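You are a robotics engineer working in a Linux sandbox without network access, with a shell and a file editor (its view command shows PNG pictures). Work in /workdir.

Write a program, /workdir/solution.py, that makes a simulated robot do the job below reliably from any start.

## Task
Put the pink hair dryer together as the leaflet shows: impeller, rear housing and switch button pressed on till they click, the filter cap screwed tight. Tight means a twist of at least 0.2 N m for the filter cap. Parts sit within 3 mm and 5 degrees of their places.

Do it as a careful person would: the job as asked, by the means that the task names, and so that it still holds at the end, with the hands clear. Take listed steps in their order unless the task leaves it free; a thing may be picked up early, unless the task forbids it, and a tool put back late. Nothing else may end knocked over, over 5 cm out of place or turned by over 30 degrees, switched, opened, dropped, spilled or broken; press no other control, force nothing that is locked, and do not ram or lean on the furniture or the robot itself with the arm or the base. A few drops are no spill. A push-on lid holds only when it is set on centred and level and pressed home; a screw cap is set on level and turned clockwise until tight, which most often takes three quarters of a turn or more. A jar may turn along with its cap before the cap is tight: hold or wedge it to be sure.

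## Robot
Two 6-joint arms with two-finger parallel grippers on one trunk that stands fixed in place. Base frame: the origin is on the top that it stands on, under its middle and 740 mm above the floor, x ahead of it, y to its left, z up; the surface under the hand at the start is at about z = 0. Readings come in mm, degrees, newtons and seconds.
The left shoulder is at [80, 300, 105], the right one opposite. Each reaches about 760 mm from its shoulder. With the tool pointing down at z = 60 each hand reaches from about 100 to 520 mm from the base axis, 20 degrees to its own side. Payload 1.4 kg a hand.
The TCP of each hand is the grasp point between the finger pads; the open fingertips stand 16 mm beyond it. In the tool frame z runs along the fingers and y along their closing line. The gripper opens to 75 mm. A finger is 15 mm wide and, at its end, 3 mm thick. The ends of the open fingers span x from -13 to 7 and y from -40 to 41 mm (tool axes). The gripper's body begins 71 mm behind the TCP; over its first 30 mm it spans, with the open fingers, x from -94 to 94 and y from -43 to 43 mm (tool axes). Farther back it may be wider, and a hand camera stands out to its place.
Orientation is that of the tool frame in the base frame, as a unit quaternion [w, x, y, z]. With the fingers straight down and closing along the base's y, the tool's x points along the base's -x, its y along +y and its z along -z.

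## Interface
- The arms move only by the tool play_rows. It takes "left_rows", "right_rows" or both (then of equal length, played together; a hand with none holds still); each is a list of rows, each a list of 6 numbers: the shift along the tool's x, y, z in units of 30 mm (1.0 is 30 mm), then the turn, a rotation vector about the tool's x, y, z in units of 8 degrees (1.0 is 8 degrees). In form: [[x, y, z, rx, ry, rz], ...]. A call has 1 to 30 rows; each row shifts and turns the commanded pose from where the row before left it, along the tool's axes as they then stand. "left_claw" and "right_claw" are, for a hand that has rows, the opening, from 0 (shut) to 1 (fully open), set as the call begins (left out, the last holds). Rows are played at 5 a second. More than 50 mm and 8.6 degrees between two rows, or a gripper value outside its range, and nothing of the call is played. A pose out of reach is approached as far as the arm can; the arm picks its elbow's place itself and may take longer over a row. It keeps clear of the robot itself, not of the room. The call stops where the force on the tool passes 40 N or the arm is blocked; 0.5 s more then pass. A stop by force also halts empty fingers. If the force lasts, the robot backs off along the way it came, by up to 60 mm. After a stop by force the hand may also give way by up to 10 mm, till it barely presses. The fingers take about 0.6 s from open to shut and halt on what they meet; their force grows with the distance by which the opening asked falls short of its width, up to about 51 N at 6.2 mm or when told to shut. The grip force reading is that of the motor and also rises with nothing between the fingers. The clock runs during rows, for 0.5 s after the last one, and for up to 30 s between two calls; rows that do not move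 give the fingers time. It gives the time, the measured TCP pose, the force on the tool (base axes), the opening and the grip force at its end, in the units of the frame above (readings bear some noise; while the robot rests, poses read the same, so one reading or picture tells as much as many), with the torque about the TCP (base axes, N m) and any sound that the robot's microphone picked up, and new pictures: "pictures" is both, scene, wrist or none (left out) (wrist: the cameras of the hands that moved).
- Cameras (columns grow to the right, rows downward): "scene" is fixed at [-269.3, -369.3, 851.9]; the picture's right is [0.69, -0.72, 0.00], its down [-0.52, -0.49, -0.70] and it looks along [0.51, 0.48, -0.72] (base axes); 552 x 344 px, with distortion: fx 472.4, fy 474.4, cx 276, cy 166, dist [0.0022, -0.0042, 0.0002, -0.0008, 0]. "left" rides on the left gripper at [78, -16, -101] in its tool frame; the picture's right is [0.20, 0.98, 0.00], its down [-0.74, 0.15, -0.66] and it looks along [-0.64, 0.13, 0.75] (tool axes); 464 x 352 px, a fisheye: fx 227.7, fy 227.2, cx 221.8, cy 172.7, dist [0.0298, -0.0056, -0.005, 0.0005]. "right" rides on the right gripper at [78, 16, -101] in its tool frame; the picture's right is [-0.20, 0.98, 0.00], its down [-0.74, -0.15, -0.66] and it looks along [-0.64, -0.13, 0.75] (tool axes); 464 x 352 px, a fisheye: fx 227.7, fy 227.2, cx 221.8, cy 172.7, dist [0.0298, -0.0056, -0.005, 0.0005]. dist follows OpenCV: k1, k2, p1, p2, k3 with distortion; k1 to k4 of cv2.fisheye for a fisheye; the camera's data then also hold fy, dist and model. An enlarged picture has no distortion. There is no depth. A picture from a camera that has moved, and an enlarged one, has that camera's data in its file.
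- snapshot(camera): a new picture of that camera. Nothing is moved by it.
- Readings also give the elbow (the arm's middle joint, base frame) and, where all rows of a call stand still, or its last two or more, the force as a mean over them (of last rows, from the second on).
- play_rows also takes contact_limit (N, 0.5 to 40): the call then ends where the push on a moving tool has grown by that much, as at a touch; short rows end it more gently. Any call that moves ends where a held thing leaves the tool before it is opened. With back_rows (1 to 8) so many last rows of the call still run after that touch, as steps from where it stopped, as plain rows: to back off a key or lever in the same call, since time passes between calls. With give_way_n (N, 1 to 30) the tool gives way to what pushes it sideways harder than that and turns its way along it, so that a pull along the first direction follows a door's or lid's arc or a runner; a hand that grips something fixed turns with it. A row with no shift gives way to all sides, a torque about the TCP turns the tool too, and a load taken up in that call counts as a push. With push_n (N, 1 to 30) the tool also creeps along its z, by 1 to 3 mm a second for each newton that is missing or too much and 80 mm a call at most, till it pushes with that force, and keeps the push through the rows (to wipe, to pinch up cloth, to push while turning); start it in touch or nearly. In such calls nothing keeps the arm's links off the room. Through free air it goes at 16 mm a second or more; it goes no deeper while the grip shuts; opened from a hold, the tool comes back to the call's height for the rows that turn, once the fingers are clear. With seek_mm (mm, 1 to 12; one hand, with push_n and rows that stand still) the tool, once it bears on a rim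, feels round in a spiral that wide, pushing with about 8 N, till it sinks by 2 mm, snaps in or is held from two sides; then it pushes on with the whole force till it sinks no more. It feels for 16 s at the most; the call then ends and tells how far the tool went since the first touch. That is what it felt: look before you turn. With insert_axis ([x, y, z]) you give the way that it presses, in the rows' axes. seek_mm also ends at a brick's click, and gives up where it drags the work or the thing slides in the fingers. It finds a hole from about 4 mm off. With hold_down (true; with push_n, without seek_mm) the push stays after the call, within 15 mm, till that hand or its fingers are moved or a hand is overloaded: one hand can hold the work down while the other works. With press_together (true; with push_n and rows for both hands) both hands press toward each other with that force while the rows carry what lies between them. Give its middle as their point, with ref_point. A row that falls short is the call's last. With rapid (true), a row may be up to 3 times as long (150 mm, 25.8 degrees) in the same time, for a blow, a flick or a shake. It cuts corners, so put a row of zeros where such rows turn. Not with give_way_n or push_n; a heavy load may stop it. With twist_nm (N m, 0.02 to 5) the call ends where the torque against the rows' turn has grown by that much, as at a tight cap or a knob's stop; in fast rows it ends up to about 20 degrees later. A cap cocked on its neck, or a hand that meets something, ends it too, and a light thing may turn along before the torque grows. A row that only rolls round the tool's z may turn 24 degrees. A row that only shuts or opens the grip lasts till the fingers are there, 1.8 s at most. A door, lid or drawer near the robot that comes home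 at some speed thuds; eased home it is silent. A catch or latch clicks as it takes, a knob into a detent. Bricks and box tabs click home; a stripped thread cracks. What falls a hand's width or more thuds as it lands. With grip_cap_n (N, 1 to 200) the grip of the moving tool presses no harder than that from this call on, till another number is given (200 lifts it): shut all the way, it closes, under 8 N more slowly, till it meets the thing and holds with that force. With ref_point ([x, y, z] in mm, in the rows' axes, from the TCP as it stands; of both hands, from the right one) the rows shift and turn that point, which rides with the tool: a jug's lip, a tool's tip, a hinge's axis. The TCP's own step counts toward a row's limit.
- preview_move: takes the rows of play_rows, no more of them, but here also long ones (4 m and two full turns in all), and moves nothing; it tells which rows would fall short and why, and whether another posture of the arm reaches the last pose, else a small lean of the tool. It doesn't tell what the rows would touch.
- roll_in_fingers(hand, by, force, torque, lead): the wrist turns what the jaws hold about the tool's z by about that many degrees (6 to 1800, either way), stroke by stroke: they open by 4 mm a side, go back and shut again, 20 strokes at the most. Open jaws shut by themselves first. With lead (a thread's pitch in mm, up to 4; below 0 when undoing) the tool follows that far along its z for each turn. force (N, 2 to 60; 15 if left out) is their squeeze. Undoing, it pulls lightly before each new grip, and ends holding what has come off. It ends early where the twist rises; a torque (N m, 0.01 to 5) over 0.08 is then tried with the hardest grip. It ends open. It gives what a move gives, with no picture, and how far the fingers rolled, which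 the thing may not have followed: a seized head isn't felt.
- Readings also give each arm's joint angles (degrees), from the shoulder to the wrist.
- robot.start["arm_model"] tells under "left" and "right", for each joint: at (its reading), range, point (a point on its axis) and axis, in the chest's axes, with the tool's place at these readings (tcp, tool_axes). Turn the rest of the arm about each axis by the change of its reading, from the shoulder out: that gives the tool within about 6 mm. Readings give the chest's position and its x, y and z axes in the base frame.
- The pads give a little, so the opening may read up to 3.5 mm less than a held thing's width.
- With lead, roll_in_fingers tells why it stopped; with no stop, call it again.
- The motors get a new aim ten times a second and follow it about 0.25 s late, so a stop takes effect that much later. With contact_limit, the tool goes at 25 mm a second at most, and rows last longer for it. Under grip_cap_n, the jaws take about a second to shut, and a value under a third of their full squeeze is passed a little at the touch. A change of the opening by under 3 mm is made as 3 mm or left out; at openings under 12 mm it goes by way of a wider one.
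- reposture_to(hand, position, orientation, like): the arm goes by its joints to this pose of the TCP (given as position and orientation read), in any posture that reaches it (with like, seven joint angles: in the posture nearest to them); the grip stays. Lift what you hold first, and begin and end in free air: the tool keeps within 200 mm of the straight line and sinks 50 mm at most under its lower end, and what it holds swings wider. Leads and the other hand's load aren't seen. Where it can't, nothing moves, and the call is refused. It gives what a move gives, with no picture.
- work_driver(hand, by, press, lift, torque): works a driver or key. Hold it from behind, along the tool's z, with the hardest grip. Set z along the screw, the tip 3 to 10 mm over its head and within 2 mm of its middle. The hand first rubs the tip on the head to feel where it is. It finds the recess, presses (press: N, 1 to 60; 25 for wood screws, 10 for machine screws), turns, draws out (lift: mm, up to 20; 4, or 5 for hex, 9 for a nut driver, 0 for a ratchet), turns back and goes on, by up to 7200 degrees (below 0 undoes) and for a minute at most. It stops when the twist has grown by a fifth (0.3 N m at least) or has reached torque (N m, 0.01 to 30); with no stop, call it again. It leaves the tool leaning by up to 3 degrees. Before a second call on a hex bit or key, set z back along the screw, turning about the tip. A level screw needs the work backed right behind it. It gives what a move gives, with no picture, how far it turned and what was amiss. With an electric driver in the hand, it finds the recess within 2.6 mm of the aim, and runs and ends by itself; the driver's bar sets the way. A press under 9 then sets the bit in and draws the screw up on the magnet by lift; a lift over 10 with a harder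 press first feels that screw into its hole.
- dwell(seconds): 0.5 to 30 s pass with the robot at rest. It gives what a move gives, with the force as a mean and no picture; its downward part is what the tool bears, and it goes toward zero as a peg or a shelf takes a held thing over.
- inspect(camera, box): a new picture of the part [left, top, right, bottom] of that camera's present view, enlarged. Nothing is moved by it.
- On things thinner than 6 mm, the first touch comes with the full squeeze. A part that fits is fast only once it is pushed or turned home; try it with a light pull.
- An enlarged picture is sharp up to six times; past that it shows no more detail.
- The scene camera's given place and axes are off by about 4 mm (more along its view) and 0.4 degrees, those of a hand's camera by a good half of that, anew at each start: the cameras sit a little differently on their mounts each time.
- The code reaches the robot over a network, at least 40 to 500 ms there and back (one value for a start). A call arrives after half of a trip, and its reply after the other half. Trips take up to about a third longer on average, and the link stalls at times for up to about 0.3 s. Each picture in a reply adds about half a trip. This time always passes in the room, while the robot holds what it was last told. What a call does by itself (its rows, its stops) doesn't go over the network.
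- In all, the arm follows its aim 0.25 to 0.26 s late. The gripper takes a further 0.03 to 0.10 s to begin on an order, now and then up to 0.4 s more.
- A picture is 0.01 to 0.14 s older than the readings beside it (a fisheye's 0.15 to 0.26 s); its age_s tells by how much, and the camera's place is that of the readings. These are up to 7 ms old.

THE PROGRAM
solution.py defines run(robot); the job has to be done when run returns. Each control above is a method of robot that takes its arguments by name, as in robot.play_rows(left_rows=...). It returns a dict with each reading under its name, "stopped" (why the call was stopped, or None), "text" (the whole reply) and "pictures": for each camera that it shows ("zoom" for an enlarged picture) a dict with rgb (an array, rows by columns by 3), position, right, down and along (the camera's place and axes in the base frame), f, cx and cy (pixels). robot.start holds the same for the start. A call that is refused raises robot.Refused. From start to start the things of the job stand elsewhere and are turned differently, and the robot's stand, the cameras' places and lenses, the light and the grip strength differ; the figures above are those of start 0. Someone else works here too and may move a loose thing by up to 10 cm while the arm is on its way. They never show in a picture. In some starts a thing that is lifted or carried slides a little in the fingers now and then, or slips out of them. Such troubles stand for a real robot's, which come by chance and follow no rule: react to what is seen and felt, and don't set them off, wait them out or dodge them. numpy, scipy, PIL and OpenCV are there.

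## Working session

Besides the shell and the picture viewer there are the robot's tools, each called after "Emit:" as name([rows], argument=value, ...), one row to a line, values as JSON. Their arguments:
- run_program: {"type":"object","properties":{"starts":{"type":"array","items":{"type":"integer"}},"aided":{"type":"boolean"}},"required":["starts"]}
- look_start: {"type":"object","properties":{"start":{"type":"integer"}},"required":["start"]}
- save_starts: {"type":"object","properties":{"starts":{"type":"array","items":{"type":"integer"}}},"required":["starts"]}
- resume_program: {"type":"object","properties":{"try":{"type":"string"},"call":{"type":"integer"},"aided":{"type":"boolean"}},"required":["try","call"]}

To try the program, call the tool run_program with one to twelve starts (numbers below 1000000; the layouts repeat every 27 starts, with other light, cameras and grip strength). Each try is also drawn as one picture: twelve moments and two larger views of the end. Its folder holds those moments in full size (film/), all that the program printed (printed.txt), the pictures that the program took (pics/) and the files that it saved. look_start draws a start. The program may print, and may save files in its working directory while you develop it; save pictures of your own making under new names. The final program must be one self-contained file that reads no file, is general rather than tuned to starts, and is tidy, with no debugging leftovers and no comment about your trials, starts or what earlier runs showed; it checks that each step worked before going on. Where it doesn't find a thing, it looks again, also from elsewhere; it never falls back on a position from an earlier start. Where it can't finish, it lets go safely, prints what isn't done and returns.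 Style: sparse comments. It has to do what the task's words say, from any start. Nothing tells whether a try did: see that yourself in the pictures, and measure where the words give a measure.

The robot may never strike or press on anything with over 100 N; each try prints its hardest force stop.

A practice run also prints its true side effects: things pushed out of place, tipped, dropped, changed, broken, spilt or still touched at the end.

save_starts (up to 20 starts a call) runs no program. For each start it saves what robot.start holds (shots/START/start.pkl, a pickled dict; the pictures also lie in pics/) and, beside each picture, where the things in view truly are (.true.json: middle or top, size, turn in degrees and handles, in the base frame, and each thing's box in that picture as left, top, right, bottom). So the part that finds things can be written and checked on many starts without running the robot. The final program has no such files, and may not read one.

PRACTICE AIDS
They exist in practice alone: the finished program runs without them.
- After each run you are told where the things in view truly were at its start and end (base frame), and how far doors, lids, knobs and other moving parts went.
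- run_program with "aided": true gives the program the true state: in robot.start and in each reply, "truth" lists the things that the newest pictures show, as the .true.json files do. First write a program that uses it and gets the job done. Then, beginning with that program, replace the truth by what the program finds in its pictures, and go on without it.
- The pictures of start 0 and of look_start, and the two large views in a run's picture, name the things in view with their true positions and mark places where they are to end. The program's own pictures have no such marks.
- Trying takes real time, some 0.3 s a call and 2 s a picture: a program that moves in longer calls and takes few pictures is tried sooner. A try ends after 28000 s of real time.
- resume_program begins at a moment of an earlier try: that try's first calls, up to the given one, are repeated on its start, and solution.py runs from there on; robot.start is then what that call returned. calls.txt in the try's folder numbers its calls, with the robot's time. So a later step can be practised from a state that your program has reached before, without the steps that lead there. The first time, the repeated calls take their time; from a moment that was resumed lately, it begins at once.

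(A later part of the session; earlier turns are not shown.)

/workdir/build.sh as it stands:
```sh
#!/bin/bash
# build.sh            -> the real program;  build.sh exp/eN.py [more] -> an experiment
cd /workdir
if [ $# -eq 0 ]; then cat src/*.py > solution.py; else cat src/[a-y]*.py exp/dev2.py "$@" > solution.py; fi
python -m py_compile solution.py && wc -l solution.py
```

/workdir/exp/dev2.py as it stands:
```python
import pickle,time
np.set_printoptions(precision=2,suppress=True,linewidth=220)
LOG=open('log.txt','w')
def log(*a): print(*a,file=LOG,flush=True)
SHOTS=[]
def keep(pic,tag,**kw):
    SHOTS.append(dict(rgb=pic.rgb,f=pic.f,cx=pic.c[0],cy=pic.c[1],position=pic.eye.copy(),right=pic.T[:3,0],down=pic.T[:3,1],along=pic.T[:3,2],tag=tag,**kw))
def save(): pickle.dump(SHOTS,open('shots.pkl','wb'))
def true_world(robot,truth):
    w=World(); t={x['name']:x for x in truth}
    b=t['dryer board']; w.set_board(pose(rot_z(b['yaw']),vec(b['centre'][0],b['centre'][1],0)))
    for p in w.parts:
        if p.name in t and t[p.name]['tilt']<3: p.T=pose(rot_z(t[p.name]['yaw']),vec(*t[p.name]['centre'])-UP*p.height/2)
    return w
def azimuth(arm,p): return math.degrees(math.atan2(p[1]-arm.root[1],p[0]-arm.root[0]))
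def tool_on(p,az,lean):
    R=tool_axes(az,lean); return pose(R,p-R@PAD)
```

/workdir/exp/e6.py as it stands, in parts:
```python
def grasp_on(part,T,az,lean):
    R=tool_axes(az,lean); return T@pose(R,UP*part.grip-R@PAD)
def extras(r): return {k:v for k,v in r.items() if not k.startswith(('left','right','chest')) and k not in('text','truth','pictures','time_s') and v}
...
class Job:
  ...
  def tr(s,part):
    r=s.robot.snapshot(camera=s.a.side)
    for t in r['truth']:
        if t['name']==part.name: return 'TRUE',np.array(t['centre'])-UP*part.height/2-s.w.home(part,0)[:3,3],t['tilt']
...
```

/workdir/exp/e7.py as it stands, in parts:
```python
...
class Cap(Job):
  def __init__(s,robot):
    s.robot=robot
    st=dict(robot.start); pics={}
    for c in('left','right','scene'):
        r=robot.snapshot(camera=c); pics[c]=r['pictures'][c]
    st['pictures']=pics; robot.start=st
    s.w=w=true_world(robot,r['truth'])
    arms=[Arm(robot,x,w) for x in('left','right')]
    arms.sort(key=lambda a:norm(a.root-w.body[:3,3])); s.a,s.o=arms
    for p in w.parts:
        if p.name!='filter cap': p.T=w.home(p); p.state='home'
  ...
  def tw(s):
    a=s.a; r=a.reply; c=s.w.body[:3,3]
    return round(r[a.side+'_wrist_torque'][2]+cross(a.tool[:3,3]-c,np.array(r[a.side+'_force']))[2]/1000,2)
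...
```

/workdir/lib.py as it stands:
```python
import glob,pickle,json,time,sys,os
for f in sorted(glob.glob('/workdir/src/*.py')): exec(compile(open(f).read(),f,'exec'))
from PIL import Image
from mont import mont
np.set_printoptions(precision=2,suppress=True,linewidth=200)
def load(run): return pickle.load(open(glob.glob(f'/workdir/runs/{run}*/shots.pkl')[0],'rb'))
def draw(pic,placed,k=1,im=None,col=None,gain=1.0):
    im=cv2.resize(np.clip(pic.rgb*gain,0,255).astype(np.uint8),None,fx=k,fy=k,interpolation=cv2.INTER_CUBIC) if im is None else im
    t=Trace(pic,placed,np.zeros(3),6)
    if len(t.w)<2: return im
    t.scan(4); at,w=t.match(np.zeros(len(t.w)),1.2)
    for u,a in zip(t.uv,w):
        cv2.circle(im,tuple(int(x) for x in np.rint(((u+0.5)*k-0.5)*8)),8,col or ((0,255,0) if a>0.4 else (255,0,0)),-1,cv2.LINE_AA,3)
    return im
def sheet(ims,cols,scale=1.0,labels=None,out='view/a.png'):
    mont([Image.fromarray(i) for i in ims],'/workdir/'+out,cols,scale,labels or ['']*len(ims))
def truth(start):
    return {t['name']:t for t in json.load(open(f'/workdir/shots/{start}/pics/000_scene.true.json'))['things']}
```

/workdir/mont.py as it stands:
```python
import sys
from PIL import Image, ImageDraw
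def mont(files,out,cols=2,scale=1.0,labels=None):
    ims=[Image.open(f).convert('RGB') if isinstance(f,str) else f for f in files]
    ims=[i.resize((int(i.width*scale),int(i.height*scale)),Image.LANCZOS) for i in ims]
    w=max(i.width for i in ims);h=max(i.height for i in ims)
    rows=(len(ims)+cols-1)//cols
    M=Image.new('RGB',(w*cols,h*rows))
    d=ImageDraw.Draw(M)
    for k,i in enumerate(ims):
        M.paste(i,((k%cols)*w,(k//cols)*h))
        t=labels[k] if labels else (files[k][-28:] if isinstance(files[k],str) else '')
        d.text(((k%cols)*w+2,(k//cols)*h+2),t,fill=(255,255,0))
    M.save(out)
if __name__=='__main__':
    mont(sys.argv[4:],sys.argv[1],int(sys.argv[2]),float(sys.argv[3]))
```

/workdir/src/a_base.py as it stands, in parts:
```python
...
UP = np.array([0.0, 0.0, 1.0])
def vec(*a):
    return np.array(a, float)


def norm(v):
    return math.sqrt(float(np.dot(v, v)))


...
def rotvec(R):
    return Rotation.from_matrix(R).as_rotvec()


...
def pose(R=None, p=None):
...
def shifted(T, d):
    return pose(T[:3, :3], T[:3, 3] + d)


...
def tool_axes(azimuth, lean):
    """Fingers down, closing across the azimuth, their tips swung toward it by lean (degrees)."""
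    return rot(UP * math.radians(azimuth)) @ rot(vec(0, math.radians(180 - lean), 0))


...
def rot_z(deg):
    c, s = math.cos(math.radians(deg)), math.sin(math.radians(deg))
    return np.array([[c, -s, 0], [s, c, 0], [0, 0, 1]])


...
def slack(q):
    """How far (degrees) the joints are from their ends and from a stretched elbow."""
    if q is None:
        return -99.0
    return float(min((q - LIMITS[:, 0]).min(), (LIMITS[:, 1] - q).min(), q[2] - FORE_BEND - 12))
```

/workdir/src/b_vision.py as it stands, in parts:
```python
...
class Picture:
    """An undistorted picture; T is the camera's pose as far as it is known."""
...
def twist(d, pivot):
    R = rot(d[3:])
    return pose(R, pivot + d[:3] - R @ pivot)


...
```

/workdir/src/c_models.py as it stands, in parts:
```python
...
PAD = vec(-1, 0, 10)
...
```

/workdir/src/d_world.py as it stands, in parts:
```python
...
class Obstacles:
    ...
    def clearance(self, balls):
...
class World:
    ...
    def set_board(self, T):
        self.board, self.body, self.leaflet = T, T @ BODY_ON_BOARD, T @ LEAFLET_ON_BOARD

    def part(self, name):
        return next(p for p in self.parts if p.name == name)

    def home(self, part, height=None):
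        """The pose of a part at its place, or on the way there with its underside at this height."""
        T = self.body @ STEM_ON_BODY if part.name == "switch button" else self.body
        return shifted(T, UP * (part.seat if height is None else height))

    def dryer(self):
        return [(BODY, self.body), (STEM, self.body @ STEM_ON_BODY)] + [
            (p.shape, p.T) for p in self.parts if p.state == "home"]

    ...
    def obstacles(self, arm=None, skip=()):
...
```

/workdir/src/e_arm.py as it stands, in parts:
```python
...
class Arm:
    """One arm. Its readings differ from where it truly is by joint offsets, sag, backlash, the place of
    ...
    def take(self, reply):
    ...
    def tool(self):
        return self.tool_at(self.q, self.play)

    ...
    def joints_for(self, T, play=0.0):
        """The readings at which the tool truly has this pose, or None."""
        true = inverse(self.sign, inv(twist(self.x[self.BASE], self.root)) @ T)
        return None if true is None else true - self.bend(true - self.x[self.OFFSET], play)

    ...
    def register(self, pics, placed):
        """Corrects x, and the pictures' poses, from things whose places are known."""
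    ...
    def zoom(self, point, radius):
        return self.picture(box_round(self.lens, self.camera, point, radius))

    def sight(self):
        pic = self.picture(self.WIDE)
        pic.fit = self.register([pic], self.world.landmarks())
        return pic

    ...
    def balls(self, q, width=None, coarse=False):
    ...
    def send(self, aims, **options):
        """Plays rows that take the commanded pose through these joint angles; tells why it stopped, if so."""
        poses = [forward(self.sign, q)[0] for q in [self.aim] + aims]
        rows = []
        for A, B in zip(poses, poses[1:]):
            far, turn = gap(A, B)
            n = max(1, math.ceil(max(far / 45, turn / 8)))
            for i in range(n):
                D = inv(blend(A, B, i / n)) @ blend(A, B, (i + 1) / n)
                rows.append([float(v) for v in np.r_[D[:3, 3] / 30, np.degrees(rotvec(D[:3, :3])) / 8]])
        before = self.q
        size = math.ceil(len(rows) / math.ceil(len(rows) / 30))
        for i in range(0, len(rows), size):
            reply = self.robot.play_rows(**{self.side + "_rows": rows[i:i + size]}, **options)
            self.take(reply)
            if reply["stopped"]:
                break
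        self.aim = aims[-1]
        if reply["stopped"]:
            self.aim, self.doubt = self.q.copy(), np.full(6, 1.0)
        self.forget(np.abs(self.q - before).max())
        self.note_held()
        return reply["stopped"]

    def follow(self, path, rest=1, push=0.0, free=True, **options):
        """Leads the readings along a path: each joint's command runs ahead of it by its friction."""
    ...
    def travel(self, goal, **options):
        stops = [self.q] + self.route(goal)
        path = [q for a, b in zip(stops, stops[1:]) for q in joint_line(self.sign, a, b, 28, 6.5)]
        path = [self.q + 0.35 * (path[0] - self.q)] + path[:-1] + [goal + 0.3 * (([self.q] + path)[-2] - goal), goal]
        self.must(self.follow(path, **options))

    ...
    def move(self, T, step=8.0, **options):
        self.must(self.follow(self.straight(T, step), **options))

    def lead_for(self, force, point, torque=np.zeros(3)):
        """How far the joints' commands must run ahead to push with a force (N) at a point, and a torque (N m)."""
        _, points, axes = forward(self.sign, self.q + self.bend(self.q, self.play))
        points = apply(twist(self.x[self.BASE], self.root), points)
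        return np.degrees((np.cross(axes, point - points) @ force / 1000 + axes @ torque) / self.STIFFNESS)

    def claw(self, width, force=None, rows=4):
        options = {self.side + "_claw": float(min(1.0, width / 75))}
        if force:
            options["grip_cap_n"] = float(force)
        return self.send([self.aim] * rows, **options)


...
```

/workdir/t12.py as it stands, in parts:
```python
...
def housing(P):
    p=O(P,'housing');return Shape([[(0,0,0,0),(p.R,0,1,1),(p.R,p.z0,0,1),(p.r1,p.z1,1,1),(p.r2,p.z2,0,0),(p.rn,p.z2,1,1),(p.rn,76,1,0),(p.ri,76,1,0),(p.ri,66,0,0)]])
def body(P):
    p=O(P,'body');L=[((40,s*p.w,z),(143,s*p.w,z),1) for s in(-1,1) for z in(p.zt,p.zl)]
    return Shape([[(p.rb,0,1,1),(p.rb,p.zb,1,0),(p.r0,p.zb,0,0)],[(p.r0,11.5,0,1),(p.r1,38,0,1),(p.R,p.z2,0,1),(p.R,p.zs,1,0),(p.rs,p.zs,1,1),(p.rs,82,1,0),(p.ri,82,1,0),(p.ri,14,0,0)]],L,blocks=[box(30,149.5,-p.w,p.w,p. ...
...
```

```bash
cd /workdir && cut -c1-260 runs/011_start12/log.txt | sed 's/array//g; s/  */ /g; s/\.0,/,/g'
```

```text
PICK filter cap (-51.22407885186952, 25)
 loose 0.81 [ 0.45 -1.49 -0.68 0.13 0.15 -0. ]
 loose 0.77 [ 0.64 0.56 -0.69 0.06 -0.11 -0.01]
 at grasp [0.63 0.34 0.43]
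 closed 58.5 26.1 [-0.9 -0.49 0.99]
 held (0.66, 227, ([ 1.92, 0.09, -0.46, -0.07, -0.15, -0. ])) w 58.5 in tool [-1.73 0.77 10.98] [-0.42 0. -0.91]
slack [(-90, -4), (-75, 5), (-60, 13), (-45, 19), (-30, 25), (-15, 28), (0, 29), (15, 28), (30, 24), (45, 19), (60, 12), (75, 4), (90, -4)]
 hover reg 0.62 held (0.73, 226, ([ 0.08, 0.05, -0.12, -0.09, -0.09, -0. ])) -> [ 0.74 -3.23 173.57] [-0.27 0.52] F [-0.2 -0.7 1.2]
 near reg 0.65 held (0.74, 222, ([ 0.02, 0.09, -0.1 , 0.05, 0. , -0. ])) -> [ 0.01 0.37 155.1 ] [0.01 0.02] F [3. 0.7 1.7]
 aligned reg 0.63 held (0.75, 219, ([ 0. , -0.04, 0.04, -0.03, -0.04, -0. ])) -> [ -0.38 0.11 151.64] [-0.13 -0.09] F [-3. -1. -3.]
down 146 [ -0.12 -0.02 146.5 ] [0.01 0.01] [2.32 0.95 2.01] {} [('rear h', [343, -105, 124.0], -30, 0), ('filter', [342, -105, 170.0], -171, 0), ('dryer ', [388, -140, 55.0], -38, 0)]
down 142 [ 0.21 0.23 142.22] [0.13 0.05] [2.71 1.21 2.28] {} [('rear h', [343, -105, 124.0], -30, 0), ('filter', [343, -105, 165.0], -171, 0), ('dryer ', [388, -140, 55.0], -38, 0)]
down 138 [ 0.04 0.07 142.06] [-0.08 -0.07] [2.89 0.75 3.88] {} [('rear h', [342, -105, 124.0], -30, 0), ('filter', [342, -105, 165.0], -171, 0), ('dryer ', [388, -140, 55.0], -38, 0)]
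down 134 [ -1.05 -0.36 142. ] [-0.51 -0.31] [2.44 1.08 5.6 ] {} [('rear h', [342, -105, 124.0], -30, 1), ('filter', [341, -105, 166.0], -171, 1), ('dryer ', [388, -141, 55.0], -38, 1)]
 down reg 0.66 held (0.77, 221, ([-0.01, -0.02, 0.01, 0.03, 0.01, -0. ])) -> [ 0.05 0.17 142.35] [-0.42 -0.49] F [2.44 1.08 5.6 ]
turn 0 0 twist 0.07 lag [0.1 0.06 0.53] F [2.85 0.76 4.78] w 58.5 26.1 dz -0.1 {} [('rear h', [342, -105, 124.0], -31, 1), ('filter', [341, -105, 165.0], 169, 1), ('dryer ', [387, -141, 55.0], -39, 1)]
turn 0 1 twist 0.09 lag [0.01 0.17 0.15] F [2.73 0.6 4.35] w 58.5 26.0 dz -0.6 {} [('rear h', [342, -105, 124.0], -31, 1), ('filter', [341, -105, 165.0], 149, 1), ('dryer ', [387, -141, 56.0], -39, 1)]
turn 0 2 twist 0.05 lag [0.23 0.31 0.22] F [-1.2 -2.25 0.64] w 58.5 25.8 dz -1.1 {} [('rear h', [342, -105, 124.0], -31, 0), ('filter', [342, -105, 165.0], 129, 0), ('dryer ', [387, -141, 55.0], -39, 0)]
turn 0 3 twist 0.11 lag [-0.08 0.42 -0.05] F [-0.78 -2.7 -0.43] w 58.5 25.9 dz -1.2 {} [('rear h', [342, -104, 124.0], -31, 0), ('filter', [342, -104, 165.0], 108, 0), ('dryer ', [387, -141, 56.0], -39, 0)]
 turned reg 0.61 held (0.77, 218, ([ 0.04, -0. , 0.02, -0.01, 0.07, -0. ])) -> [ 0.49 0.05 141.21] [-0.21 0.25] F [-0.78 -2.7 -0.43]
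open [('rear h', [342, -104, 124.0], -31, 0), ('filter', [342, -104, 164.0], 108, 0), ('dryer ', [388, -141, 55.0], -39, 0)]
regrip 58.5 [-2.44 0.22 -0.66] [('rear h', [345, -105, 124.0], -31, 0), ('filter', [345, -104, 165.0], 108, 0), ('dryer ', [389, -141, 55.0], -39, 0)]
turn 1 0 twist 0.08 lag [-0.13 -0.02 0.78] F [1.79 1.32 4.38] w 58.5 25.1 dz -0.6 {} [('rear h', [344, -105, 124.0], -31, 0), ('filter', [345, -105, 164.0], 89, 0), ('dryer ', [389, -141, 55.0], -39, 0)]
turn 1 1 twist 0.07 lag [ 0.05 -0.2 0.55] F [2.06 1.49 4.99] w 58.5 24.7 dz -0.7 {} [('rear h', [344, -105, 124.0], -31, 0), ('filter', [344, -105, 164.0], 69, 0), ('dryer ', [389, -141, 55.0], -39, 0)]
turn 1 2 twist 0.11 lag [ 0.11 -0.2 0.24] F [-1.29 -1.54 -0.04] w 58.5 25.7 dz -0.9 {} [('rear h', [344, -106, 124.0], -31, 0), ('filter', [344, -106, 164.0], 48, 0), ('dryer ', [389, -142, 55.0], -39, 0)]
turn 1 3 twist 0.08 lag [ 0.05 -0.19 0.56] F [-0.7 -1.96 0.68] w 58.5 25.8 dz -1.4 {} [('rear h', [344, -105, 124.0], -31, 0), ('filter', [343, -106, 164.0], 29, 0), ('dryer ', [389, -142, 55.0], -39, 0)]
turn 1 4 twist 0.11 lag [-0.13 0.03 -0.07] F [-0.93 -2.46 -0.07] w 58.5 25.2 dz -1.6 {} [('rear h', [344, -105, 124.0], -31, 0), ('filter', [344, -105, 163.0], 8, 0), ('dryer ', [389, -141, 55.0], -39, 0)]
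 turned reg 0.6 held (0.78, 215, ([-0.12, -1.68, -0.26, 0.29, -0.03, -0. ])) -> [ 0.33 -0.16 140.18] [-0.04 -0.17] F [-0.93 -2.46 -0.07]
open [('rear h', [344, -105, 124.0], -31, 0), ('filter', [344, -105, 163.0], 8, 0), ('dryer ', [389, -141, 55.0], -39, 0)]
regrip 58.5 [-2.24 -0.36 -0.65] [('rear h', [344, -105, 124.0], -31, 0), ('filter', [344, -105, 163.0], 8, 0), ('dryer ', [389, -141, 55.0], -39, 0)]
turn 2 0 twist 0.12 lag [0. 0.18 0.51] F [2.45 1.25 4.73] w 58.5 26.1 dz -0.4 {} [('rear h', [344, -105, 124.0], -31, 0), ('filter', [344, -105, 163.0], -11, 0), ('dryer ', [389, -141, 55.0], -39, 0)]
turn 2 1 twist 0.06 lag [-0.07 0. 0.04] F [3. 0.55 4.85] w 58.5 26.4 dz -0.4 {} [('rear h', [343, -105, 124.0], -31, 0), ('filter', [343, -105, 163.0], -32, 0), ('dryer ', [389, -141, 55.0], -39, 0)]
turn 2 2 twist 0.08 lag [-0.06 0.3 0.2 ] F [-1.02 -1.91 0.22] w 58.5 26.4 dz -1.0 {} [('rear h', [344, -105, 124.0], -31, 0), ('filter', [344, -105, 163.0], -51, 0), ('dryer ', [389, -141, 55.0], -39, 0)]
turn 2 3 twist 0.11 lag [-0.08 0.26 0.2 ] F [-1.37 -2.55 0.48] w 58.5 26.1 dz -1.2 {} [('rear h', [344, -105, 124.0], -31, 0), ('filter', [344, -105, 163.0], -72, 0), ('dryer ', [389, -141, 55.0], -39, 0)]
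turn 2 4 twist 0.11 lag [-0.1 0.15 0.22] F [-0.94 -2.88 0.06] w 58.5 26.6 dz -1.4 {} [('rear h', [343, -105, 124.0], -31, 0), ('filter', [343, -104, 162.0], -92, 0), ('dryer ', [388, -141, 55.0], -39, 0)]
 turned reg 0.61 held (0.76, 225, ([ 0.32, 0.02, -0.46, -0.07, -0.09, -0. ])) -> [ 0.27 -0.03 139.17] [-0.11 0.07] F [-0.94 -2.88 0.06]
open [('rear h', [344, -105, 124.0], -31, 0), ('filter', [344, -105, 162.0], -92, 0), ('dryer ', [388, -141, 55.0], -39, 0)]
regrip 58.7 [-0.62 0.26 0.74] [('rear h', [344, -105, 124.0], -31, 0), ('filter', [344, -105, 162.0], -92, 0), ('dryer ', [389, -141, 55.0], -39, 0)]
turn 3 0 twist 0.1 lag [0.32 0.15 0.17] F [2.07 1.24 5.48] w 58.7 26.1 dz -1.1 {} [('rear h', [344, -105, 124.0], -31, 0), ('filter', [344, -105, 162.0], -111, 0), ('dryer ', [389, -141, 55.0], -39, 0)]
turn 3 1 twist 0.11 lag [ 0.25 -0.03 0.2 ] F [2.59 0.72 5.16] w 58.7 26.7 dz -1.1 {} [('rear h', [344, -105, 124.0], -31, 0), ('filter', [344, -105, 162.0], -131, 0), ('dryer ', [389, -141, 55.0], -39, 0)]
turn 3 2 twist 0.21 lag [ 0.01 -0.05 0.76] F [-0.95 -2.36 0.88] w 58.7 26.2 dz -1.2 {} [('rear h', [344, -105, 124.0], -31, 0), ('filter', [344, -104, 162.0], -150, 0), ('dryer ', [389, -141, 55.0], -39, 0)]
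turn 3 3 twist 0.34 lag [ 0.08 -0.07 1.57] F [-0.16 -2.28 0.51] w 58.7 27.4 dz -1.4 {} [('rear h', [345, -104, 124.0], -35, 0), ('filter', [344, -104, 161.0], -170, 0), ('dryer ', [389, -141, 55.0], -40, 0)]
turn 3 4 twist 0.46 lag [-0.2 0.16 2.88] F [-0.95 -2.42 1.03] w 58.5 25.0 dz -1.6 {} [('rear h', [345, -103, 124.0], -44, 0), ('filter', [345, -103, 162.0], 176, 0), ('dryer ', [389, -141, 55.0], -40, 0)]
 turned reg 0.48 held (0.75, 222, ([ 2.95, -1.5 , 0.12, -0.12, 0.25, -0. ])) -> [ -0.03 0.24 138.29] [0.63 0.18] F [-0.95 -2.42 1.03]
open [('rear h', [345, -104, 124.0], -44, 0), ('filter', [345, -104, 161.0], 175, 0), ('dryer ', [389, -141, 55.0], -39, 0)]
regrip 58.7 [-2.6 -0.64 -0.59] [('rear h', [344, -104, 124.0], -44, 0), ('filter', [344, -104, 161.0], 175, 0), ('dryer ', [389, -140, 55.0], -39, 0)]
turn 4 0 twist 0.49 lag [ 0.66 -0.89 3.2 ] F [2.99 0.76 5. ] w 58.1 24.0 dz -0.2 {} [('rear h', [345, -103, 124.0], -53, 0), ('filter', [345, -103, 161.0], 166, 0), ('dryer ', [389, -140, 55.0], -40, 0)]
turn 4 1 twist 0.46 lag [ 0.74 -1.93 3.11] F [3.99 1.73 3.6 ] w 58.5 25.7 dz -0.0 {} [('rear h', [344, -104, 124.0], -63, 0), ('filter', [344, -104, 161.0], 156, 0), ('dryer ', [389, -141, 55.0], -40, 0)]
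turn 4 2 twist 0.07 lag [ 0.29 -0.92 0.36] F [-0.87 -1.66 0.24] w 58.1 23.3 dz -1.0 {'heard': 'pop'} [('rear h', [344, -105, 124.0], -77, 1), ('filter', [344, -105, 162.0], 142, 1), ('dryer ', [389, -141, 55.0], -40, 0)]
turn 4 3 twist 0.09 lag [-0.19 -0.68 0.24] F [-0.64 -2.02 0.03] w 58.1 23.6 dz -0.4 {} [('rear h', [344, -104, 124.0], -97, 1), ('filter', [344, -104, 162.0], 122, 1), ('dryer ', [388, -140, 55.0], -39, 0)]
turn 4 4 twist 0.08 lag [-0.49 -0.7 -0.1 ] F [-0.62 -2.48 0.76] w 58.1 23.3 dz -0.6 {} [('rear h', [342, -104, 124.0], -118, 0), ('filter', [342, -105, 161.0], 102, 0), ('dryer ', [388, -140, 55.0], -39, 0)]
 turned reg 0.52 held (0.75, 221, ([-4.04, 0.7 , -1.04, 1.04, 0.53, 0.01])) -> [ 0.55 -0.41 138.09] [-0.44 -0.25] F [-0.62 -2.48 0.76]
open [('rear h', [343, -104, 124.0], -118, 0), ('filter', [343, -104, 161.0], 102, 0), ('dryer ', [388, -140, 55.0], -39, 0)]
regrip 58.7 [-2.74 -0.43 -0.56] [('rear h', [344, -104, 124.0], -118, 0), ('filter', [344, -104, 161.0], 102, 0), ('dryer ', [389, -141, 55.0], -39, 0)]
turn 5 0 twist 0.41 lag [ 0.86 -1.23 3.04] F [3.13 1.48 4.89] w 58.1 24.3 dz -0.7 {} [('rear h', [344, -104, 124.0], -126, 0), ('filter', [344, -104, 161.0], 93, 0), ('dryer ', [389, -141, 55.0], -40, 0)]
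turn 5 1 twist 0.46 lag [ 0.77 -1.99 3.25] F [4.63 1.18 3.63] w 58.5 25.2 dz -0.3 {} [('rear h', [344, -105, 124.0], -136, 1), ('filter', [343, -105, 162.0], 84, 1), ('dryer ', [389, -141, 55.0], -40, 1)]
turn 5 2 twist 0.23 lag [ 0.48 -2.06 0.85] F [ 0.45 -1.71 0.43] w 55.9 21.9 dz 0.5 {} [('rear h', [339, -107, 125.0], -142, 3), ('filter', [338, -108, 162.0], 77, 3), ('dryer ', [387, -140, 57.0], -39, 3)]
turn 5 3 twist 0.03 lag [-1.17 -2.2 -1.16] F [ 0.53 -2.32 2.12] w 19.4 0.8 dz 3.4 {'stopped': 'stopped in row 7 (right hand): the held thing left the tool; the commanded pose is now the measured one', 'stopped in row 7 (right hand)': 'the held thing left the
turn 5 4 twist 0.04 lag [-1. 2.53 -0.04] F [-1.46 -2.17 -1.83] w 0.0 6.0 dz -9.9 {} [('rear h', [313, -122, 126.0], -142, 19), ('filter', [303, -129, 162.0], 79, 19), ('dryer ', [378, -145, 68.0], -38, 19)]
 turned reg None held (0.13, 155, ([-0.11, -0.02, -0.36, 1.2 , 0.21, -0.06])) -> [ -5.68 -2.71 127.98] [ 2.74 -0.2 ] F [-1.46 -2.17 -1.83]
open [('rear h', [258, -227, 48.0], 156, 90), ('filter', [243, -261, 49.0], 155, 90), ('dryer ', [339, -188, 41.0], -24, 90)]
regrip 0.0 [1.36 1.2 0.65] [('rear h', [258, -227, 48.0], 156, 90), ('filter', [243, -261, 49.0], 155, 90), ('dryer ', [339, -188, 41.0], -24, 90)]
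turn 6 0 twist 0.07 lag [-1.12 1.68 -0.07] F [3.06 0.89 1.5 ] w 0.0 0.1 dz -8.2 {} [('rear h', [258, -227, 48.0], 156, 90), ('filter', [243, -261, 49.0], 155, 90), ('dryer ', [339, -188, 41.0], -24, 90)]
turn 6 1 twist 0.01 lag [-1.45 1.88 -0.05] F [2.52 1.1 1.52] w 0.0 0.0 dz -8.4 {} [('rear h', [258, -227, 48.0], 156, 90), ('filter', [243, -261, 49.0], 155, 90), ('dryer ', [339, -188, 41.0], -24, 90)]
turn 6 2 twist 0.02 lag [-1.51 1.97 -0.11] F [-1.35 -1.94 -1.52] w 0.0 0.1 dz -8.5 {} [('rear h', [258, -227, 48.0], 156, 90), ('filter', [243, -261, 49.0], 155, 90), ('dryer ', [339, -188, 41.0], -24, 90)]
turn 6 3 twist 0.05 lag [-1.24 2.01 0.28] F [-1.39 -2.77 -2.11] w 0.0 0.0 dz -7.5 {} [('rear h', [258, -227, 48.0], 156, 90), ('filter', [243, -261, 49.0], 155, 90), ('dryer ', [339, -188, 41.0], -24, 90)]
turn 6 4 twist 0.09 lag [-1.09 1.74 0.17] F [-1.79 -2.57 -2.39] w 0.0 0.0 dz -6.7 {} [('rear h', [258, -227, 48.0], 156, 90), ('filter', [243, -261, 49.0], 155, 90), ('dryer ', [339, -188, 41.0], -24, 90)]
 turned reg None held (0.11, 130, ([-0.15, -0.34, -0.01, 0.35, -0.33, -0. ])) -> [ -5.54 -2.61 121.14] [1.4 0.75] F [-1.79 -2.57 -2.39]
open [('rear h', [258, -227, 48.0], 156, 90), ('filter', [243, -261, 49.0], 155, 90), ('dryer ', [339, -188, 41.0], -24, 90)]
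regrip 0.0 [-2.63 -0.36 -1.77] [('rear h', [258, -227, 48.0], 156, 90), ('filter', [243, -261, 49.0], 155, 90), ('dryer ', [339, -188, 41.0], -24, 90)]
turn 7 0 twist 0.06 lag [-1.28 1.53 -0.34] F [2.91 0.72 1.23] w 0.0 0.0 dz -8.5 {} [('rear h', [258, -227, 48.0], 156, 90), ('filter', [243, -261, 49.0], 155, 90), ('dryer ', [339, -188, 41.0], -24, 90)]
turn 7 1 twist 0.07 lag [-1.49 1.68 -0.19] F [2.52 0.83 1.11] w 0.0 0.1 dz -9.3 {} [('rear h', [258, -227, 48.0], 156, 90), ('filter', [243, -261, 49.0], 155, 90), ('dryer ', [339, -188, 41.0], -24, 90)]
turn 7 2 twist 0.05 lag [-1.36 1.86 -0.05] F [-1.39 -1.75 -1.43] w 0.0 0.1 dz -10.2 {} [('rear h', [258, -227, 48.0], 156, 90), ('filter', [243, -261, 49.0], 155, 90), ('dryer ', [339, -188, 41.0], -24, 90)]
turn 7 3 twist 0.05 lag [-1.31 2.1 0.08] F [-1.88 -2.67 -1.72] w 0.0 0.1 dz -8.8 {} [('rear h', [258, -227, 48.0], 156, 90), ('filter', [243, -261, 49.0], 155, 90), ('dryer ', [339, -188, 41.0], -24, 90)]
turn 7 4 twist 0.08 lag [-1.09 1.88 0.24] F [-1.86 -2.84 -2.23] w 0.0 0.0 dz -7.1 {} [('rear h', [258, -227, 48.0], 156, 90), ('filter', [243, -261, 49.0], 155, 90), ('dryer ', [339, -188, 41.0], -24, 90)]
 turned reg None held (0.12, 118, ([ 0.35, 0.01, 0.24, -0.26, 0.04, 0.01])) -> [ -5.38 -4.34 114.54] [1.92 1.35] F [-1.86 -2.84 -2.23]
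open [('rear h', [258, -227, 48.0], 156, 90), ('filter', [243, -261, 49.0], 155, 90), ('dryer ', [339, -188, 41.0], -24, 90)]
regrip 0.0 [-2.05 -0.31 -1.03] [('rear h', [258, -227, 48.0], 156, 90), ('filter', [243, -261, 49.0], 155, 90), ('dryer ', [339, -188, 41.0], -24, 90)]
[('rear h', [258, -227, 48.0], 156, 90), ('filter', [243, -261, 49.0], 155, 90), ('dryer ', [339, -188, 41.0], -24, 90)]
```

```bash
cd /workdir
awk '{print $1,$2,$4}' runs/011_start12/calls.txt | sed -n '360,450p' | tr '\n' ';' | sed 's/play_rows/P/g; s/snapshot/S/g; s/inspect/I/g'; wc -l runs/011_start12/calls.txt; head -3 runs/011_start12/calls.txt
```

```text
360 567.8 P;361 568.3 S;362 570.9 P;363 571.3 S;364 572.0 I;365 573.9 P;366 576.1 P;367 576.5 S;368 581.1 P;369 581.5 I;370 583.2 P;371 587.2 P;372 587.6 S;373 590.2 P;374 590.6 S;375 593.2 P;376 593.6 S;377 596.2 P;378 596.7 S;379 599.2 P;380 599.7 S;381 602.3 P;382 602.8 S;383 603.4 I;384 605.4 P;385 607.3 P;386 607.7 S;387 612.3 P;388 612.8 I;389 614.4 P;390 618.2 P;391 618.7 S;392 621.2 P;393 621.7 S;394 624.3 P;395 624.7 S;396 627.3 P;397 627.7 S;398 630.4 P;399 630.8 S;400 633.4 P;401 633.8 S;402 634.5 I;403 636.4 P;404 638.6 P;405 639.0 S;406 643.6 P;407 644.0 I;408 645.7 P;409 649.3 P;410 649.7 S;411 652.3 P;412 652.8 S;413 655.4 P;414 655.8 S;415 658.4 P;416 658.9 S;417 661.4 P;418 661.9 S;419 664.5 P;420 664.9 S;421 665.6 I;422 667.5 P;423 669.7 P;424 670.2 S;425 674.7 P;426 675.2 I;427 676.8 P;428 680.4 P;429 680.9 S;430 683.4 P;431 683.9 S;432 686.5 P;433 686.9 S;434 689.5 P;435 689.9 S;436 692.5 P;437 693.0 S;438 695.6 P;439 696.0 S;440 696.7 I;441 698.6 P;442 700.8 P;443 701.2 S;444 705.8 P;445 706.3 I;446 707.9 P;447 711.5 P;448 712.0 S;449 714.6 P;450 715.0 S;508 runs/011_start12/calls.txt
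1 3.0 s play_rows
2 3.4 s inspect
3 6.3 s play_rows
```

```bash
cd /workdir && cat > exp/e8.py <<'E'
PUSH=16
def run(robot):
    try: Cap2(robot).main()
    finally: save()
class Cap2(Cap):
  def main(s):
    a,w=s.a,s.w; part=s.part=w.part('filter cap'); c=w.body[:3,3]
    part.T=w.home(part,139); part.state='home'
    a.sight(); T=a.tool
    a.move(shifted(T,40*UP)); a.sight(); a.move(T); a.sight()
    a.register([a.zoom(c+UP*125,60)],w.dryer())
    az=math.degrees(math.atan2(-T[1,0],-T[0,0]))
    a.move(grasp_on(part,part.T,az,25)); a.move(grasp_on(part,part.T,az,25))
    a.claw(0,45,rows=9); log('grip',a.width,a.force,s.tr(part))
    spin=lambda T,d:twist(np.r_[0,0,0,0,0,math.radians(d)],c)@T
    T0=a.tool; q0=a.q.copy(); pt=part.T[:3,3]+UP*14
    base=lambda d:a.joints_for(spin(T0,d),a.way)
    lead=a.lead_for(-UP,pt)
    a.send([q0+lead*f for f in np.linspace(0,PUSH,6)[1:]]+[q0+lead*PUSH]*2); log('pressed',a.force,s.tw(),s.tr(part))
    for k in range(11):
        aims=[]
        for i in range(4):
            d=-10*k-2.5*(i+1); q=base(d); way=np.sign(base(d-0.5)-base(d+0.5))*np.minimum(1,np.abs(base(d-0.5)-base(d+0.5))/0.05)
            keepq=a.q; a.q=q; lead=a.lead_for(-UP,pt); a.q=keepq
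            aims.append(q+way*a.band+lead*PUSH)
        a.send(aims+aims[-1:]*2)
        lag=np.degrees(rotvec(a.tool[:3,:3]@spin(T0,-10*k-10)[:3,:3].T)); t=s.tr(part)
        log('turn',k,'twist',s.tw(),'lag',lag,'F',a.force,'w',a.width,extras(a.reply),t)
        if abs(s.tw())>0.85 or t[0][2]<-42: break
    a.send([a.aim+(a.q-lead*PUSH*0.17-a.aim)*(i+1)/6 for i in range(6)]); log('eased',a.force,s.tw(),s.tr(part))
    a.claw(75,rows=5); log('open',extras(a.reply),s.tr(part))
E
./build.sh exp/e6.py exp/e7.py exp/e8.py
```

```text
1186 solution.py
```

Emit:
resume_program(try="011_start12", call=408, aided=true)

```text
start 12: the program ran to its end; ended at 701 s after 39 calls; force stops 0; side effects: none; picture: runs/012_start12/film.png
truly, at the start (base frame, mm): mica liner middle [356.0, 66.0, 44.0], turned -142.0 degrees; heater core middle [147.0, -27.0, 43.0], turned 57.0 degrees; dryer motor middle [170.0, 40.0, 37.0], turned 142.0 degrees; lint filter middle [590.0, -173.0, 22.0], turned -29.0 degrees; dryer impeller middle [259.0, 11.0, 25.0], turned -165.0 degrees; rear housing middle [501.0, -84.0, 52.0], turned -39.0 degrees; filter cap middle [494.0, -233.0, 24.0], turned 63.0 degrees; switch button middle [236.0, -61.0, 22.0], turned -71.0 degrees; dryer body middle [388.0, -140.0, 55.0], turned -39.0 degrees; dryer board middle [384.0, -118.0, 30.0], turned -39.0 degrees; dryer leaflet middle [551.0, 88.0, 133.0], turned -39.0 degrees
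truly, at the end (base frame, mm): lint filter middle [344.0, -105.0, 159.0], turned -22.0 degrees; rear housing middle [344.0, -105.0, 124.0], turned -39.0 degrees; filter cap middle [344.0, -105.0, 161.0], turned -176.0 degrees; switch button middle [410.0, -158.0, 82.0], turned -81.0 degrees; dryer body middle [389.0, -141.0, 55.0], turned -39.0 degrees; dryer board middle [384.0, -118.0, 30.0], turned -39.0 degrees; dryer leaflet middle [551.0, 88.0, 133.0], turned -39.0 degrees
```

```bash
cd /workdir && cut -c1-260 runs/012_start12/log.txt | sed 's/array//g; s/  */ /g; s/\.0,/,/g'
```

```text
grip 58.3 [1.47 0.8 0.19] [('rear h', [344, -105, 124.0], -31, 0), ('filter', [344, -105, 162.0], -91, 0), ('dryer ', [389, -141, 55.0], -39, 0)]
pressed [ 0.75 -0.07 14.94] -0.01 [('rear h', [344, -105, 124.0], -31, 0), ('filter', [344, -105, 162.0], -91, 0), ('dryer ', [389, -141, 55.0], -39, 0)]
turn 0 twist 0.06 lag [-0.26 0.97 1.12] F [ 0.71 -0.56 14.41] w 58.3 {} [('rear h', [344, -105, 124.0], -31, 0), ('filter', [344, -105, 162.0], -101, 0), ('dryer ', [389, -141, 55.0], -39, 0)]
turn 1 twist 0.12 lag [-0.44 1.13 0.7 ] F [-0.9 -2.15 14.43] w 58.3 {} [('rear h', [344, -105, 124.0], -31, 0), ('filter', [344, -105, 162.0], -111, 0), ('dryer ', [389, -141, 55.0], -39, 0)]
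turn 2 twist 0.1 lag [-0.27 1.24 0.76] F [-1.22 -1.75 15.24] w 58.3 {} [('rear h', [344, -105, 124.0], -31, 0), ('filter', [344, -105, 162.0], -121, 0), ('dryer ', [389, -141, 55.0], -39, 0)]
turn 3 twist 0.09 lag [-0.1 1.36 0.83] F [-1.88 -1.85 14.47] w 58.3 {} [('rear h', [344, -105, 124.0], -31, 0), ('filter', [344, -105, 162.0], -131, 0), ('dryer ', [389, -141, 55.0], -39, 0)]
turn 4 twist 0.1 lag [-0.28 1.65 0.91] F [-2.26 -1.69 13.74] w 58.3 {} [('rear h', [345, -104, 124.0], -31, 1), ('filter', [345, -104, 162.0], -141, 1), ('dryer ', [389, -141, 55.0], -39, 1)]
turn 5 twist 0.21 lag [0.06 1.54 1.07] F [-1.57 -1.37 14. ] w 58.3 {} [('rear h', [345, -104, 124.0], -31, 0), ('filter', [345, -104, 162.0], -151, 1), ('dryer ', [389, -141, 55.0], -39, 0)]
turn 6 twist 0.27 lag [-0.05 1.79 1.56] F [-1.78 -1.7 13.58] w 58.3 {} [('rear h', [345, -104, 124.0], -33, 1), ('filter', [345, -103, 162.0], -161, 1), ('dryer ', [389, -141, 55.0], -39, 1)]
turn 7 twist 0.27 lag [0.21 1.64 1.65] F [-1.38 -1.31 13.81] w 58.3 {} [('rear h', [345, -104, 124.0], -37, 1), ('filter', [345, -103, 162.0], -171, 1), ('dryer ', [389, -141, 55.0], -39, 1)]
turn 8 twist 0.31 lag [0.29 1.65 1.67] F [-1.47 -0.99 13.42] w 58.3 {} [('rear h', [346, -103, 124.0], -42, 1), ('filter', [346, -103, 162.0], 179, 1), ('dryer ', [389, -141, 55.0], -40, 1)]
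turn 9 twist 0.31 lag [0.72 1.23 9.49] F [-0.2 -0.7 15.1] w 58.3 {} [('rear h', [345, -104, 124.0], -44, 1), ('filter', [345, -103, 162.0], 177, 1), ('dryer ', [389, -141, 55.0], -40, 1)]
eased [1.2 2.3 1.7] -0.41 [('rear h', [344, -105, 124.0], -40, 0), ('filter', [344, -104, 162.0], -176, 0), ('dryer ', [389, -141, 55.0], -39, 0)]
open {} [('rear h', [344, -105, 124.0], -39, 0), ('filter', [344, -105, 161.0], -176, 0), ('dryer ', [389, -141, 55.0], -39, 0)]
```

```bash
cd /workdir
cat > t13.py <<'E'
from lib import *
class R: pass
def fake(n):
    r=R(); r.start=pickle.load(open(f'shots/{n}/start.pkl','rb')); tr=truth(n); w=World(); b=tr['dryer board']; w.set_board(pose(rot_z(b['yaw']),vec(*b['centre'][:2],0)))
    arms=[Arm(r,s,w) for s in('left','right')]; arms.sort(key=lambda a:norm(a.root-w.body[:3,3]))
    return w,arms,tr
def tool_on(p,az,lean):
    R=tool_axes(az,lean); return pose(R,p-R@PAD)
def azimuth(arm,p): return math.degrees(math.atan2(p[1]-arm.root[1],p[0]-arm.root[0]))
if __name__=='__main__':
  for n in range(14):
    w,arms,tr=fake(n); c=w.body[:3,3]; things=w.obstacles(); txt=''
    for turner,holder in(arms,arms[::-1]):
        Ts=[]
        for lean in(25,35):
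            for d in range(-75,76,15):
                qs=[turner.joints_for(tool_on(c+UP*153,azimuth(turner,c)+d+e,lean)) for e in(-15,15)]
                if min(map(slack,qs))>4: Ts.append((lean,d,np.vstack([turner.balls(q,62) for q in qs])))
        for sgn in(1,-1):
            best=(-99,)
            for lean in(60,70,80,90):
              for z in(88,100):
                for d in range(-180,180,10):
                    q=holder.joints_for(tool_on(c+UP*z,azimuth(holder,c)+d,lean*sgn))
                    if slack(q)<4: continue
                    B=holder.balls(q,75)
                    if things.clearance(B[B[:,3]>1])<3: continue
                    for tl,td,A in Ts:
                        g=(cdist(A[:,:3],B[:,:3])-A[:,3:]-B[:,3]).min()
                        if g>best[0]: best=(round(g),lean*sgn,z,d,tl,td)
            txt+=f' {best}'
    print(n,[int(norm((a.root-c)[:2])) for a in arms],tr['dryer board']['yaw'],'hyaw',(tr.get('rear housing',{'yaw':0})['yaw']-tr['dryer board']['yaw'])%360,txt)
E
time python t13.py
```

```text
0 [277, 491] -94.0 hyaw 179.0  (12, 80, 100, 70, 35, -15) (11, -80, 100, 110, 35, -45) (12, 80, 100, -50, 35, 30) (37, -70, 88, 110, 35, 0)
1 [294, 515] -40.0 hyaw 194.0  (12, 80, 100, -60, 35, 30) (17, -80, 100, -110, 25, 60) (11, 80, 100, 60, 35, 0) (26, -70, 100, -130, 35, -15)
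2 [383, 592] -132.0 hyaw 1.0  (12, 80, 100, 60, 35, -45) (-99,) (-99,) (-99,)
3 [368, 482] 1.0 hyaw 70.0  (12, 80, 100, 60, 35, -30) (35, -70, 88, -120, 35, -15) (12, 80, 100, -60, 35, 30) (29, -70, 100, 110, 35, 15)
4 [354, 487] -38.0 hyaw 130.0  (12, 80, 100, -60, 35, 30) (15, -60, 88, 120, 35, 15) (12, 80, 100, 60, 35, -30) (12, -60, 88, -130, 35, -30)
5 [320, 588] -133.0 hyaw 178.0  (12, 80, 100, 60, 35, -45) (-99,) (-99,) (-99,)
6 [354, 574] -139.0 hyaw 111.0  (12, 80, 100, 60, 35, -45) (-99,) (-99,) (-99,)
7 [299, 519] -39.0 hyaw 0.0  (12, 80, 100, -60, 35, 30) (15, -80, 100, -110, 25, 60) (11, 80, 100, 50, 35, -15) (26, -70, 100, -130, 35, -15)
8 [322, 505] -41.0 hyaw 26.0  (12, 80, 100, -60, 35, 30) (15, -60, 88, 120, 35, 15) (12, 80, 100, 60, 35, -30) (28, -70, 100, -130, 35, -30)
9 [389, 501] -41.0 hyaw 118.0  (12, 80, 100, -50, 35, 45) (12, -60, 88, 120, 35, 15) (11, 80, 100, 40, 35, -30) (7, -80, 100, 120, 35, -15)
10 [370, 483] 2.0 hyaw 311.0  (12, 80, 100, 60, 35, -30) (35, -70, 88, -120, 35, -15) (12, 80, 100, -60, 35, 30) (29, -70, 100, 110, 35, 15)
11 [328, 576] -133.0 hyaw 5.0  (12, 80, 100, 60, 35, -45) (-99,) (-99,) (-99,)
12 [344, 493] -39.0 hyaw 0.0  (12, 80, 100, -60, 35, 30) (15, -60, 88, 120, 35, 15) (12, 80, 100, 60, 35, -30) (12, -60, 88, -130, 35, -30)
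13 [386, 567] -128.0 hyaw 357.0  (12, 80, 100, 60, 35, -45) (14, -80, 100, 110, 25, -45) (-99,) (-99,)
real	0m6.386s
user	0m6.322s
sys	0m0.124s
```

```bash
cd /workdir && cat > exp/e9.py <<'E'
def run(robot):
    try: Cap3(robot).main()
    finally: save()
class Cap3(Cap):
  def main(s):
    a,o,w=s.a,s.o,s.w; part=s.part=w.part('filter cap'); c=w.body[:3,3]=w.body[:3,3]+vec(0.5,-0.5,0)
    for p in w.parts: p.T=w.home(p); p.state='home'
    part.T=w.home(part,139)
    a.sight(); a.move(shifted(a.tool,45*UP)); a.sight()
    az=azimuth(a,c)+30
    a.travel(a.joints_for(shifted(grasp_on(part,part.T,az,35),75*UP))); a.sight()
    o.sight(); H=tool_on(c+UP*100,azimuth(o,c)-60,80)
    o.travel(o.joints_for(tool_on(c+UP*160-170*H[:3,2]*[1,1,0],azimuth(o,c)-30,45))); o.sight()
    o.travel(o.joints_for(shifted(H,-75*H[:3,2]))); keep(o.sight(),'pre'); pic=o.zoom(c+UP*100,70); f=o.register([pic],w.dryer()); keep(pic,'pre zoom'); log('reg',f and f.score)
    o.move(shifted(H,-40*H[:3,2])); pic=o.zoom(c+UP*100,70); f=o.register([pic],w.dryer()); keep(pic,'near zoom'); log('reg',f and f.score)
    o.move(H,step=5); o.move(H); log('at hold',o.tool[:3,3]-H[:3,3],o.force,extras(o.reply),s.tr(part))
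    o.claw(0,40,rows=9); log('hold',o.width,o.force,s.tr(part))
    o.send([o.q+o.lead_for(0*UP,c,0.2*UP)]*2); log('braced',s.tr(part))
    spin=lambda T,d:twist(np.r_[0,0,0,0,0,math.radians(d)],c)@T
    done=False
    for stroke in range(5):
        G=grasp_on(part,part.T,az+15,35)
        if stroke==0:
            a.move(shifted(G,30*UP)); log('above',a.tool[:3,3]-G[:3,3],extras(a.reply))
        else: a.follow([a.joints_for(spin(G,-30+5*(i+1))) for i in range(6)])
        pic=a.zoom(c+UP*135,55); f=a.register([pic],w.dryer()); keep(pic,'turner')
        a.move(G,step=5); a.move(G); log('at cap',a.tool[:3,3]-G[:3,3],a.force,extras(a.reply),a.reply['text'][:0])
        A,B=a.balls(a.q),o.balls(o.q); log('gap',(cdist(A[:,:3],B[:,:3])-A[:,3:]-B[:,3]).min())
        a.claw(0,40,rows=9); log('grip',a.width,a.force,s.tr(part)); T0=a.tool
        for k in range(5):
            a.follow([a.joints_for(spin(T0,-6*k-2*(i+1)),a.way) for i in range(3)],free=False,rest=2)
            lag=np.degrees(rotvec(a.tool[:3,:3]@spin(T0,-6*k-6)[:3,:3].T)); t=s.tr(part); o.take(a.reply)
            log('turn',stroke,k,'twist',s.tw(),'lag',lag,'F',a.force,'o',o.force,o.reply['left_wrist_torque'],'w',a.width,extras(a.reply),t,'rel',(t[1][2]-t[0][2])%360)
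            if abs(s.tw())>0.95 or 'heard' in a.reply: done=True; break
        a.send([a.aim+(a.q-a.aim)*(i+1)/3 for i in range(3)]); log('eased',a.force,s.tw(),s.tr(part))
        a.claw(75,rows=5); log('open',extras(a.reply),s.tr(part))
        if done: break
    o.send([o.q]*2); o.claw(75,rows=5); log('let go',extras(o.reply),s.tr(part))
    keep(Picture(s.robot.inspect(camera='scene',box=[180,60,400,260])['pictures']['zoom']),'scene')
    a.move(shifted(a.tool,50*UP)); o.move(shifted(H,-75*H[:3,2])); log('end',s.tr(part))
E
./build.sh exp/e6.py exp/e7.py exp/e9.py
```

```text
1195 solution.py
```

Emit:
resume_program(try="011_start12", call=408, aided=true)

```text
start 12: the program ran to its end; ended at 778 s after 90 calls; force stops 0; side effects: none; picture: runs/013_start12/film.png
truly, at the start (base frame, mm): mica liner middle [356.0, 66.0, 44.0], turned -142.0 degrees; heater core middle [147.0, -27.0, 43.0], turned 57.0 degrees; dryer motor middle [170.0, 40.0, 37.0], turned 142.0 degrees; lint filter middle [590.0, -173.0, 22.0], turned -29.0 degrees; dryer impeller middle [259.0, 11.0, 25.0], turned -165.0 degrees; rear housing middle [501.0, -84.0, 52.0], turned -39.0 degrees; filter cap middle [494.0, -233.0, 24.0], turned 63.0 degrees; switch button middle [236.0, -61.0, 22.0], turned -71.0 degrees; dryer body middle [388.0, -140.0, 55.0], turned -39.0 degrees; dryer board middle [384.0, -118.0, 30.0], turned -39.0 degrees; dryer leaflet middle [551.0, 88.0, 133.0], turned -39.0 degrees
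truly, at the end (base frame, mm): lint filter middle [344.0, -105.0, 159.0], turned -17.0 degrees; rear housing middle [344.0, -104.0, 124.0], turned -34.0 degrees; filter cap middle [344.0, -104.0, 161.0], turned -174.0 degrees; switch button middle [410.0, -158.0, 82.0], turned -82.0 degrees; dryer body middle [389.0, -140.0, 55.0], turned -39.0 degrees; dryer board middle [384.0, -118.0, 30.0], turned -39.0 degrees; dryer leaflet middle [551.0, 89.0, 133.0], turned -39.0 degrees
```

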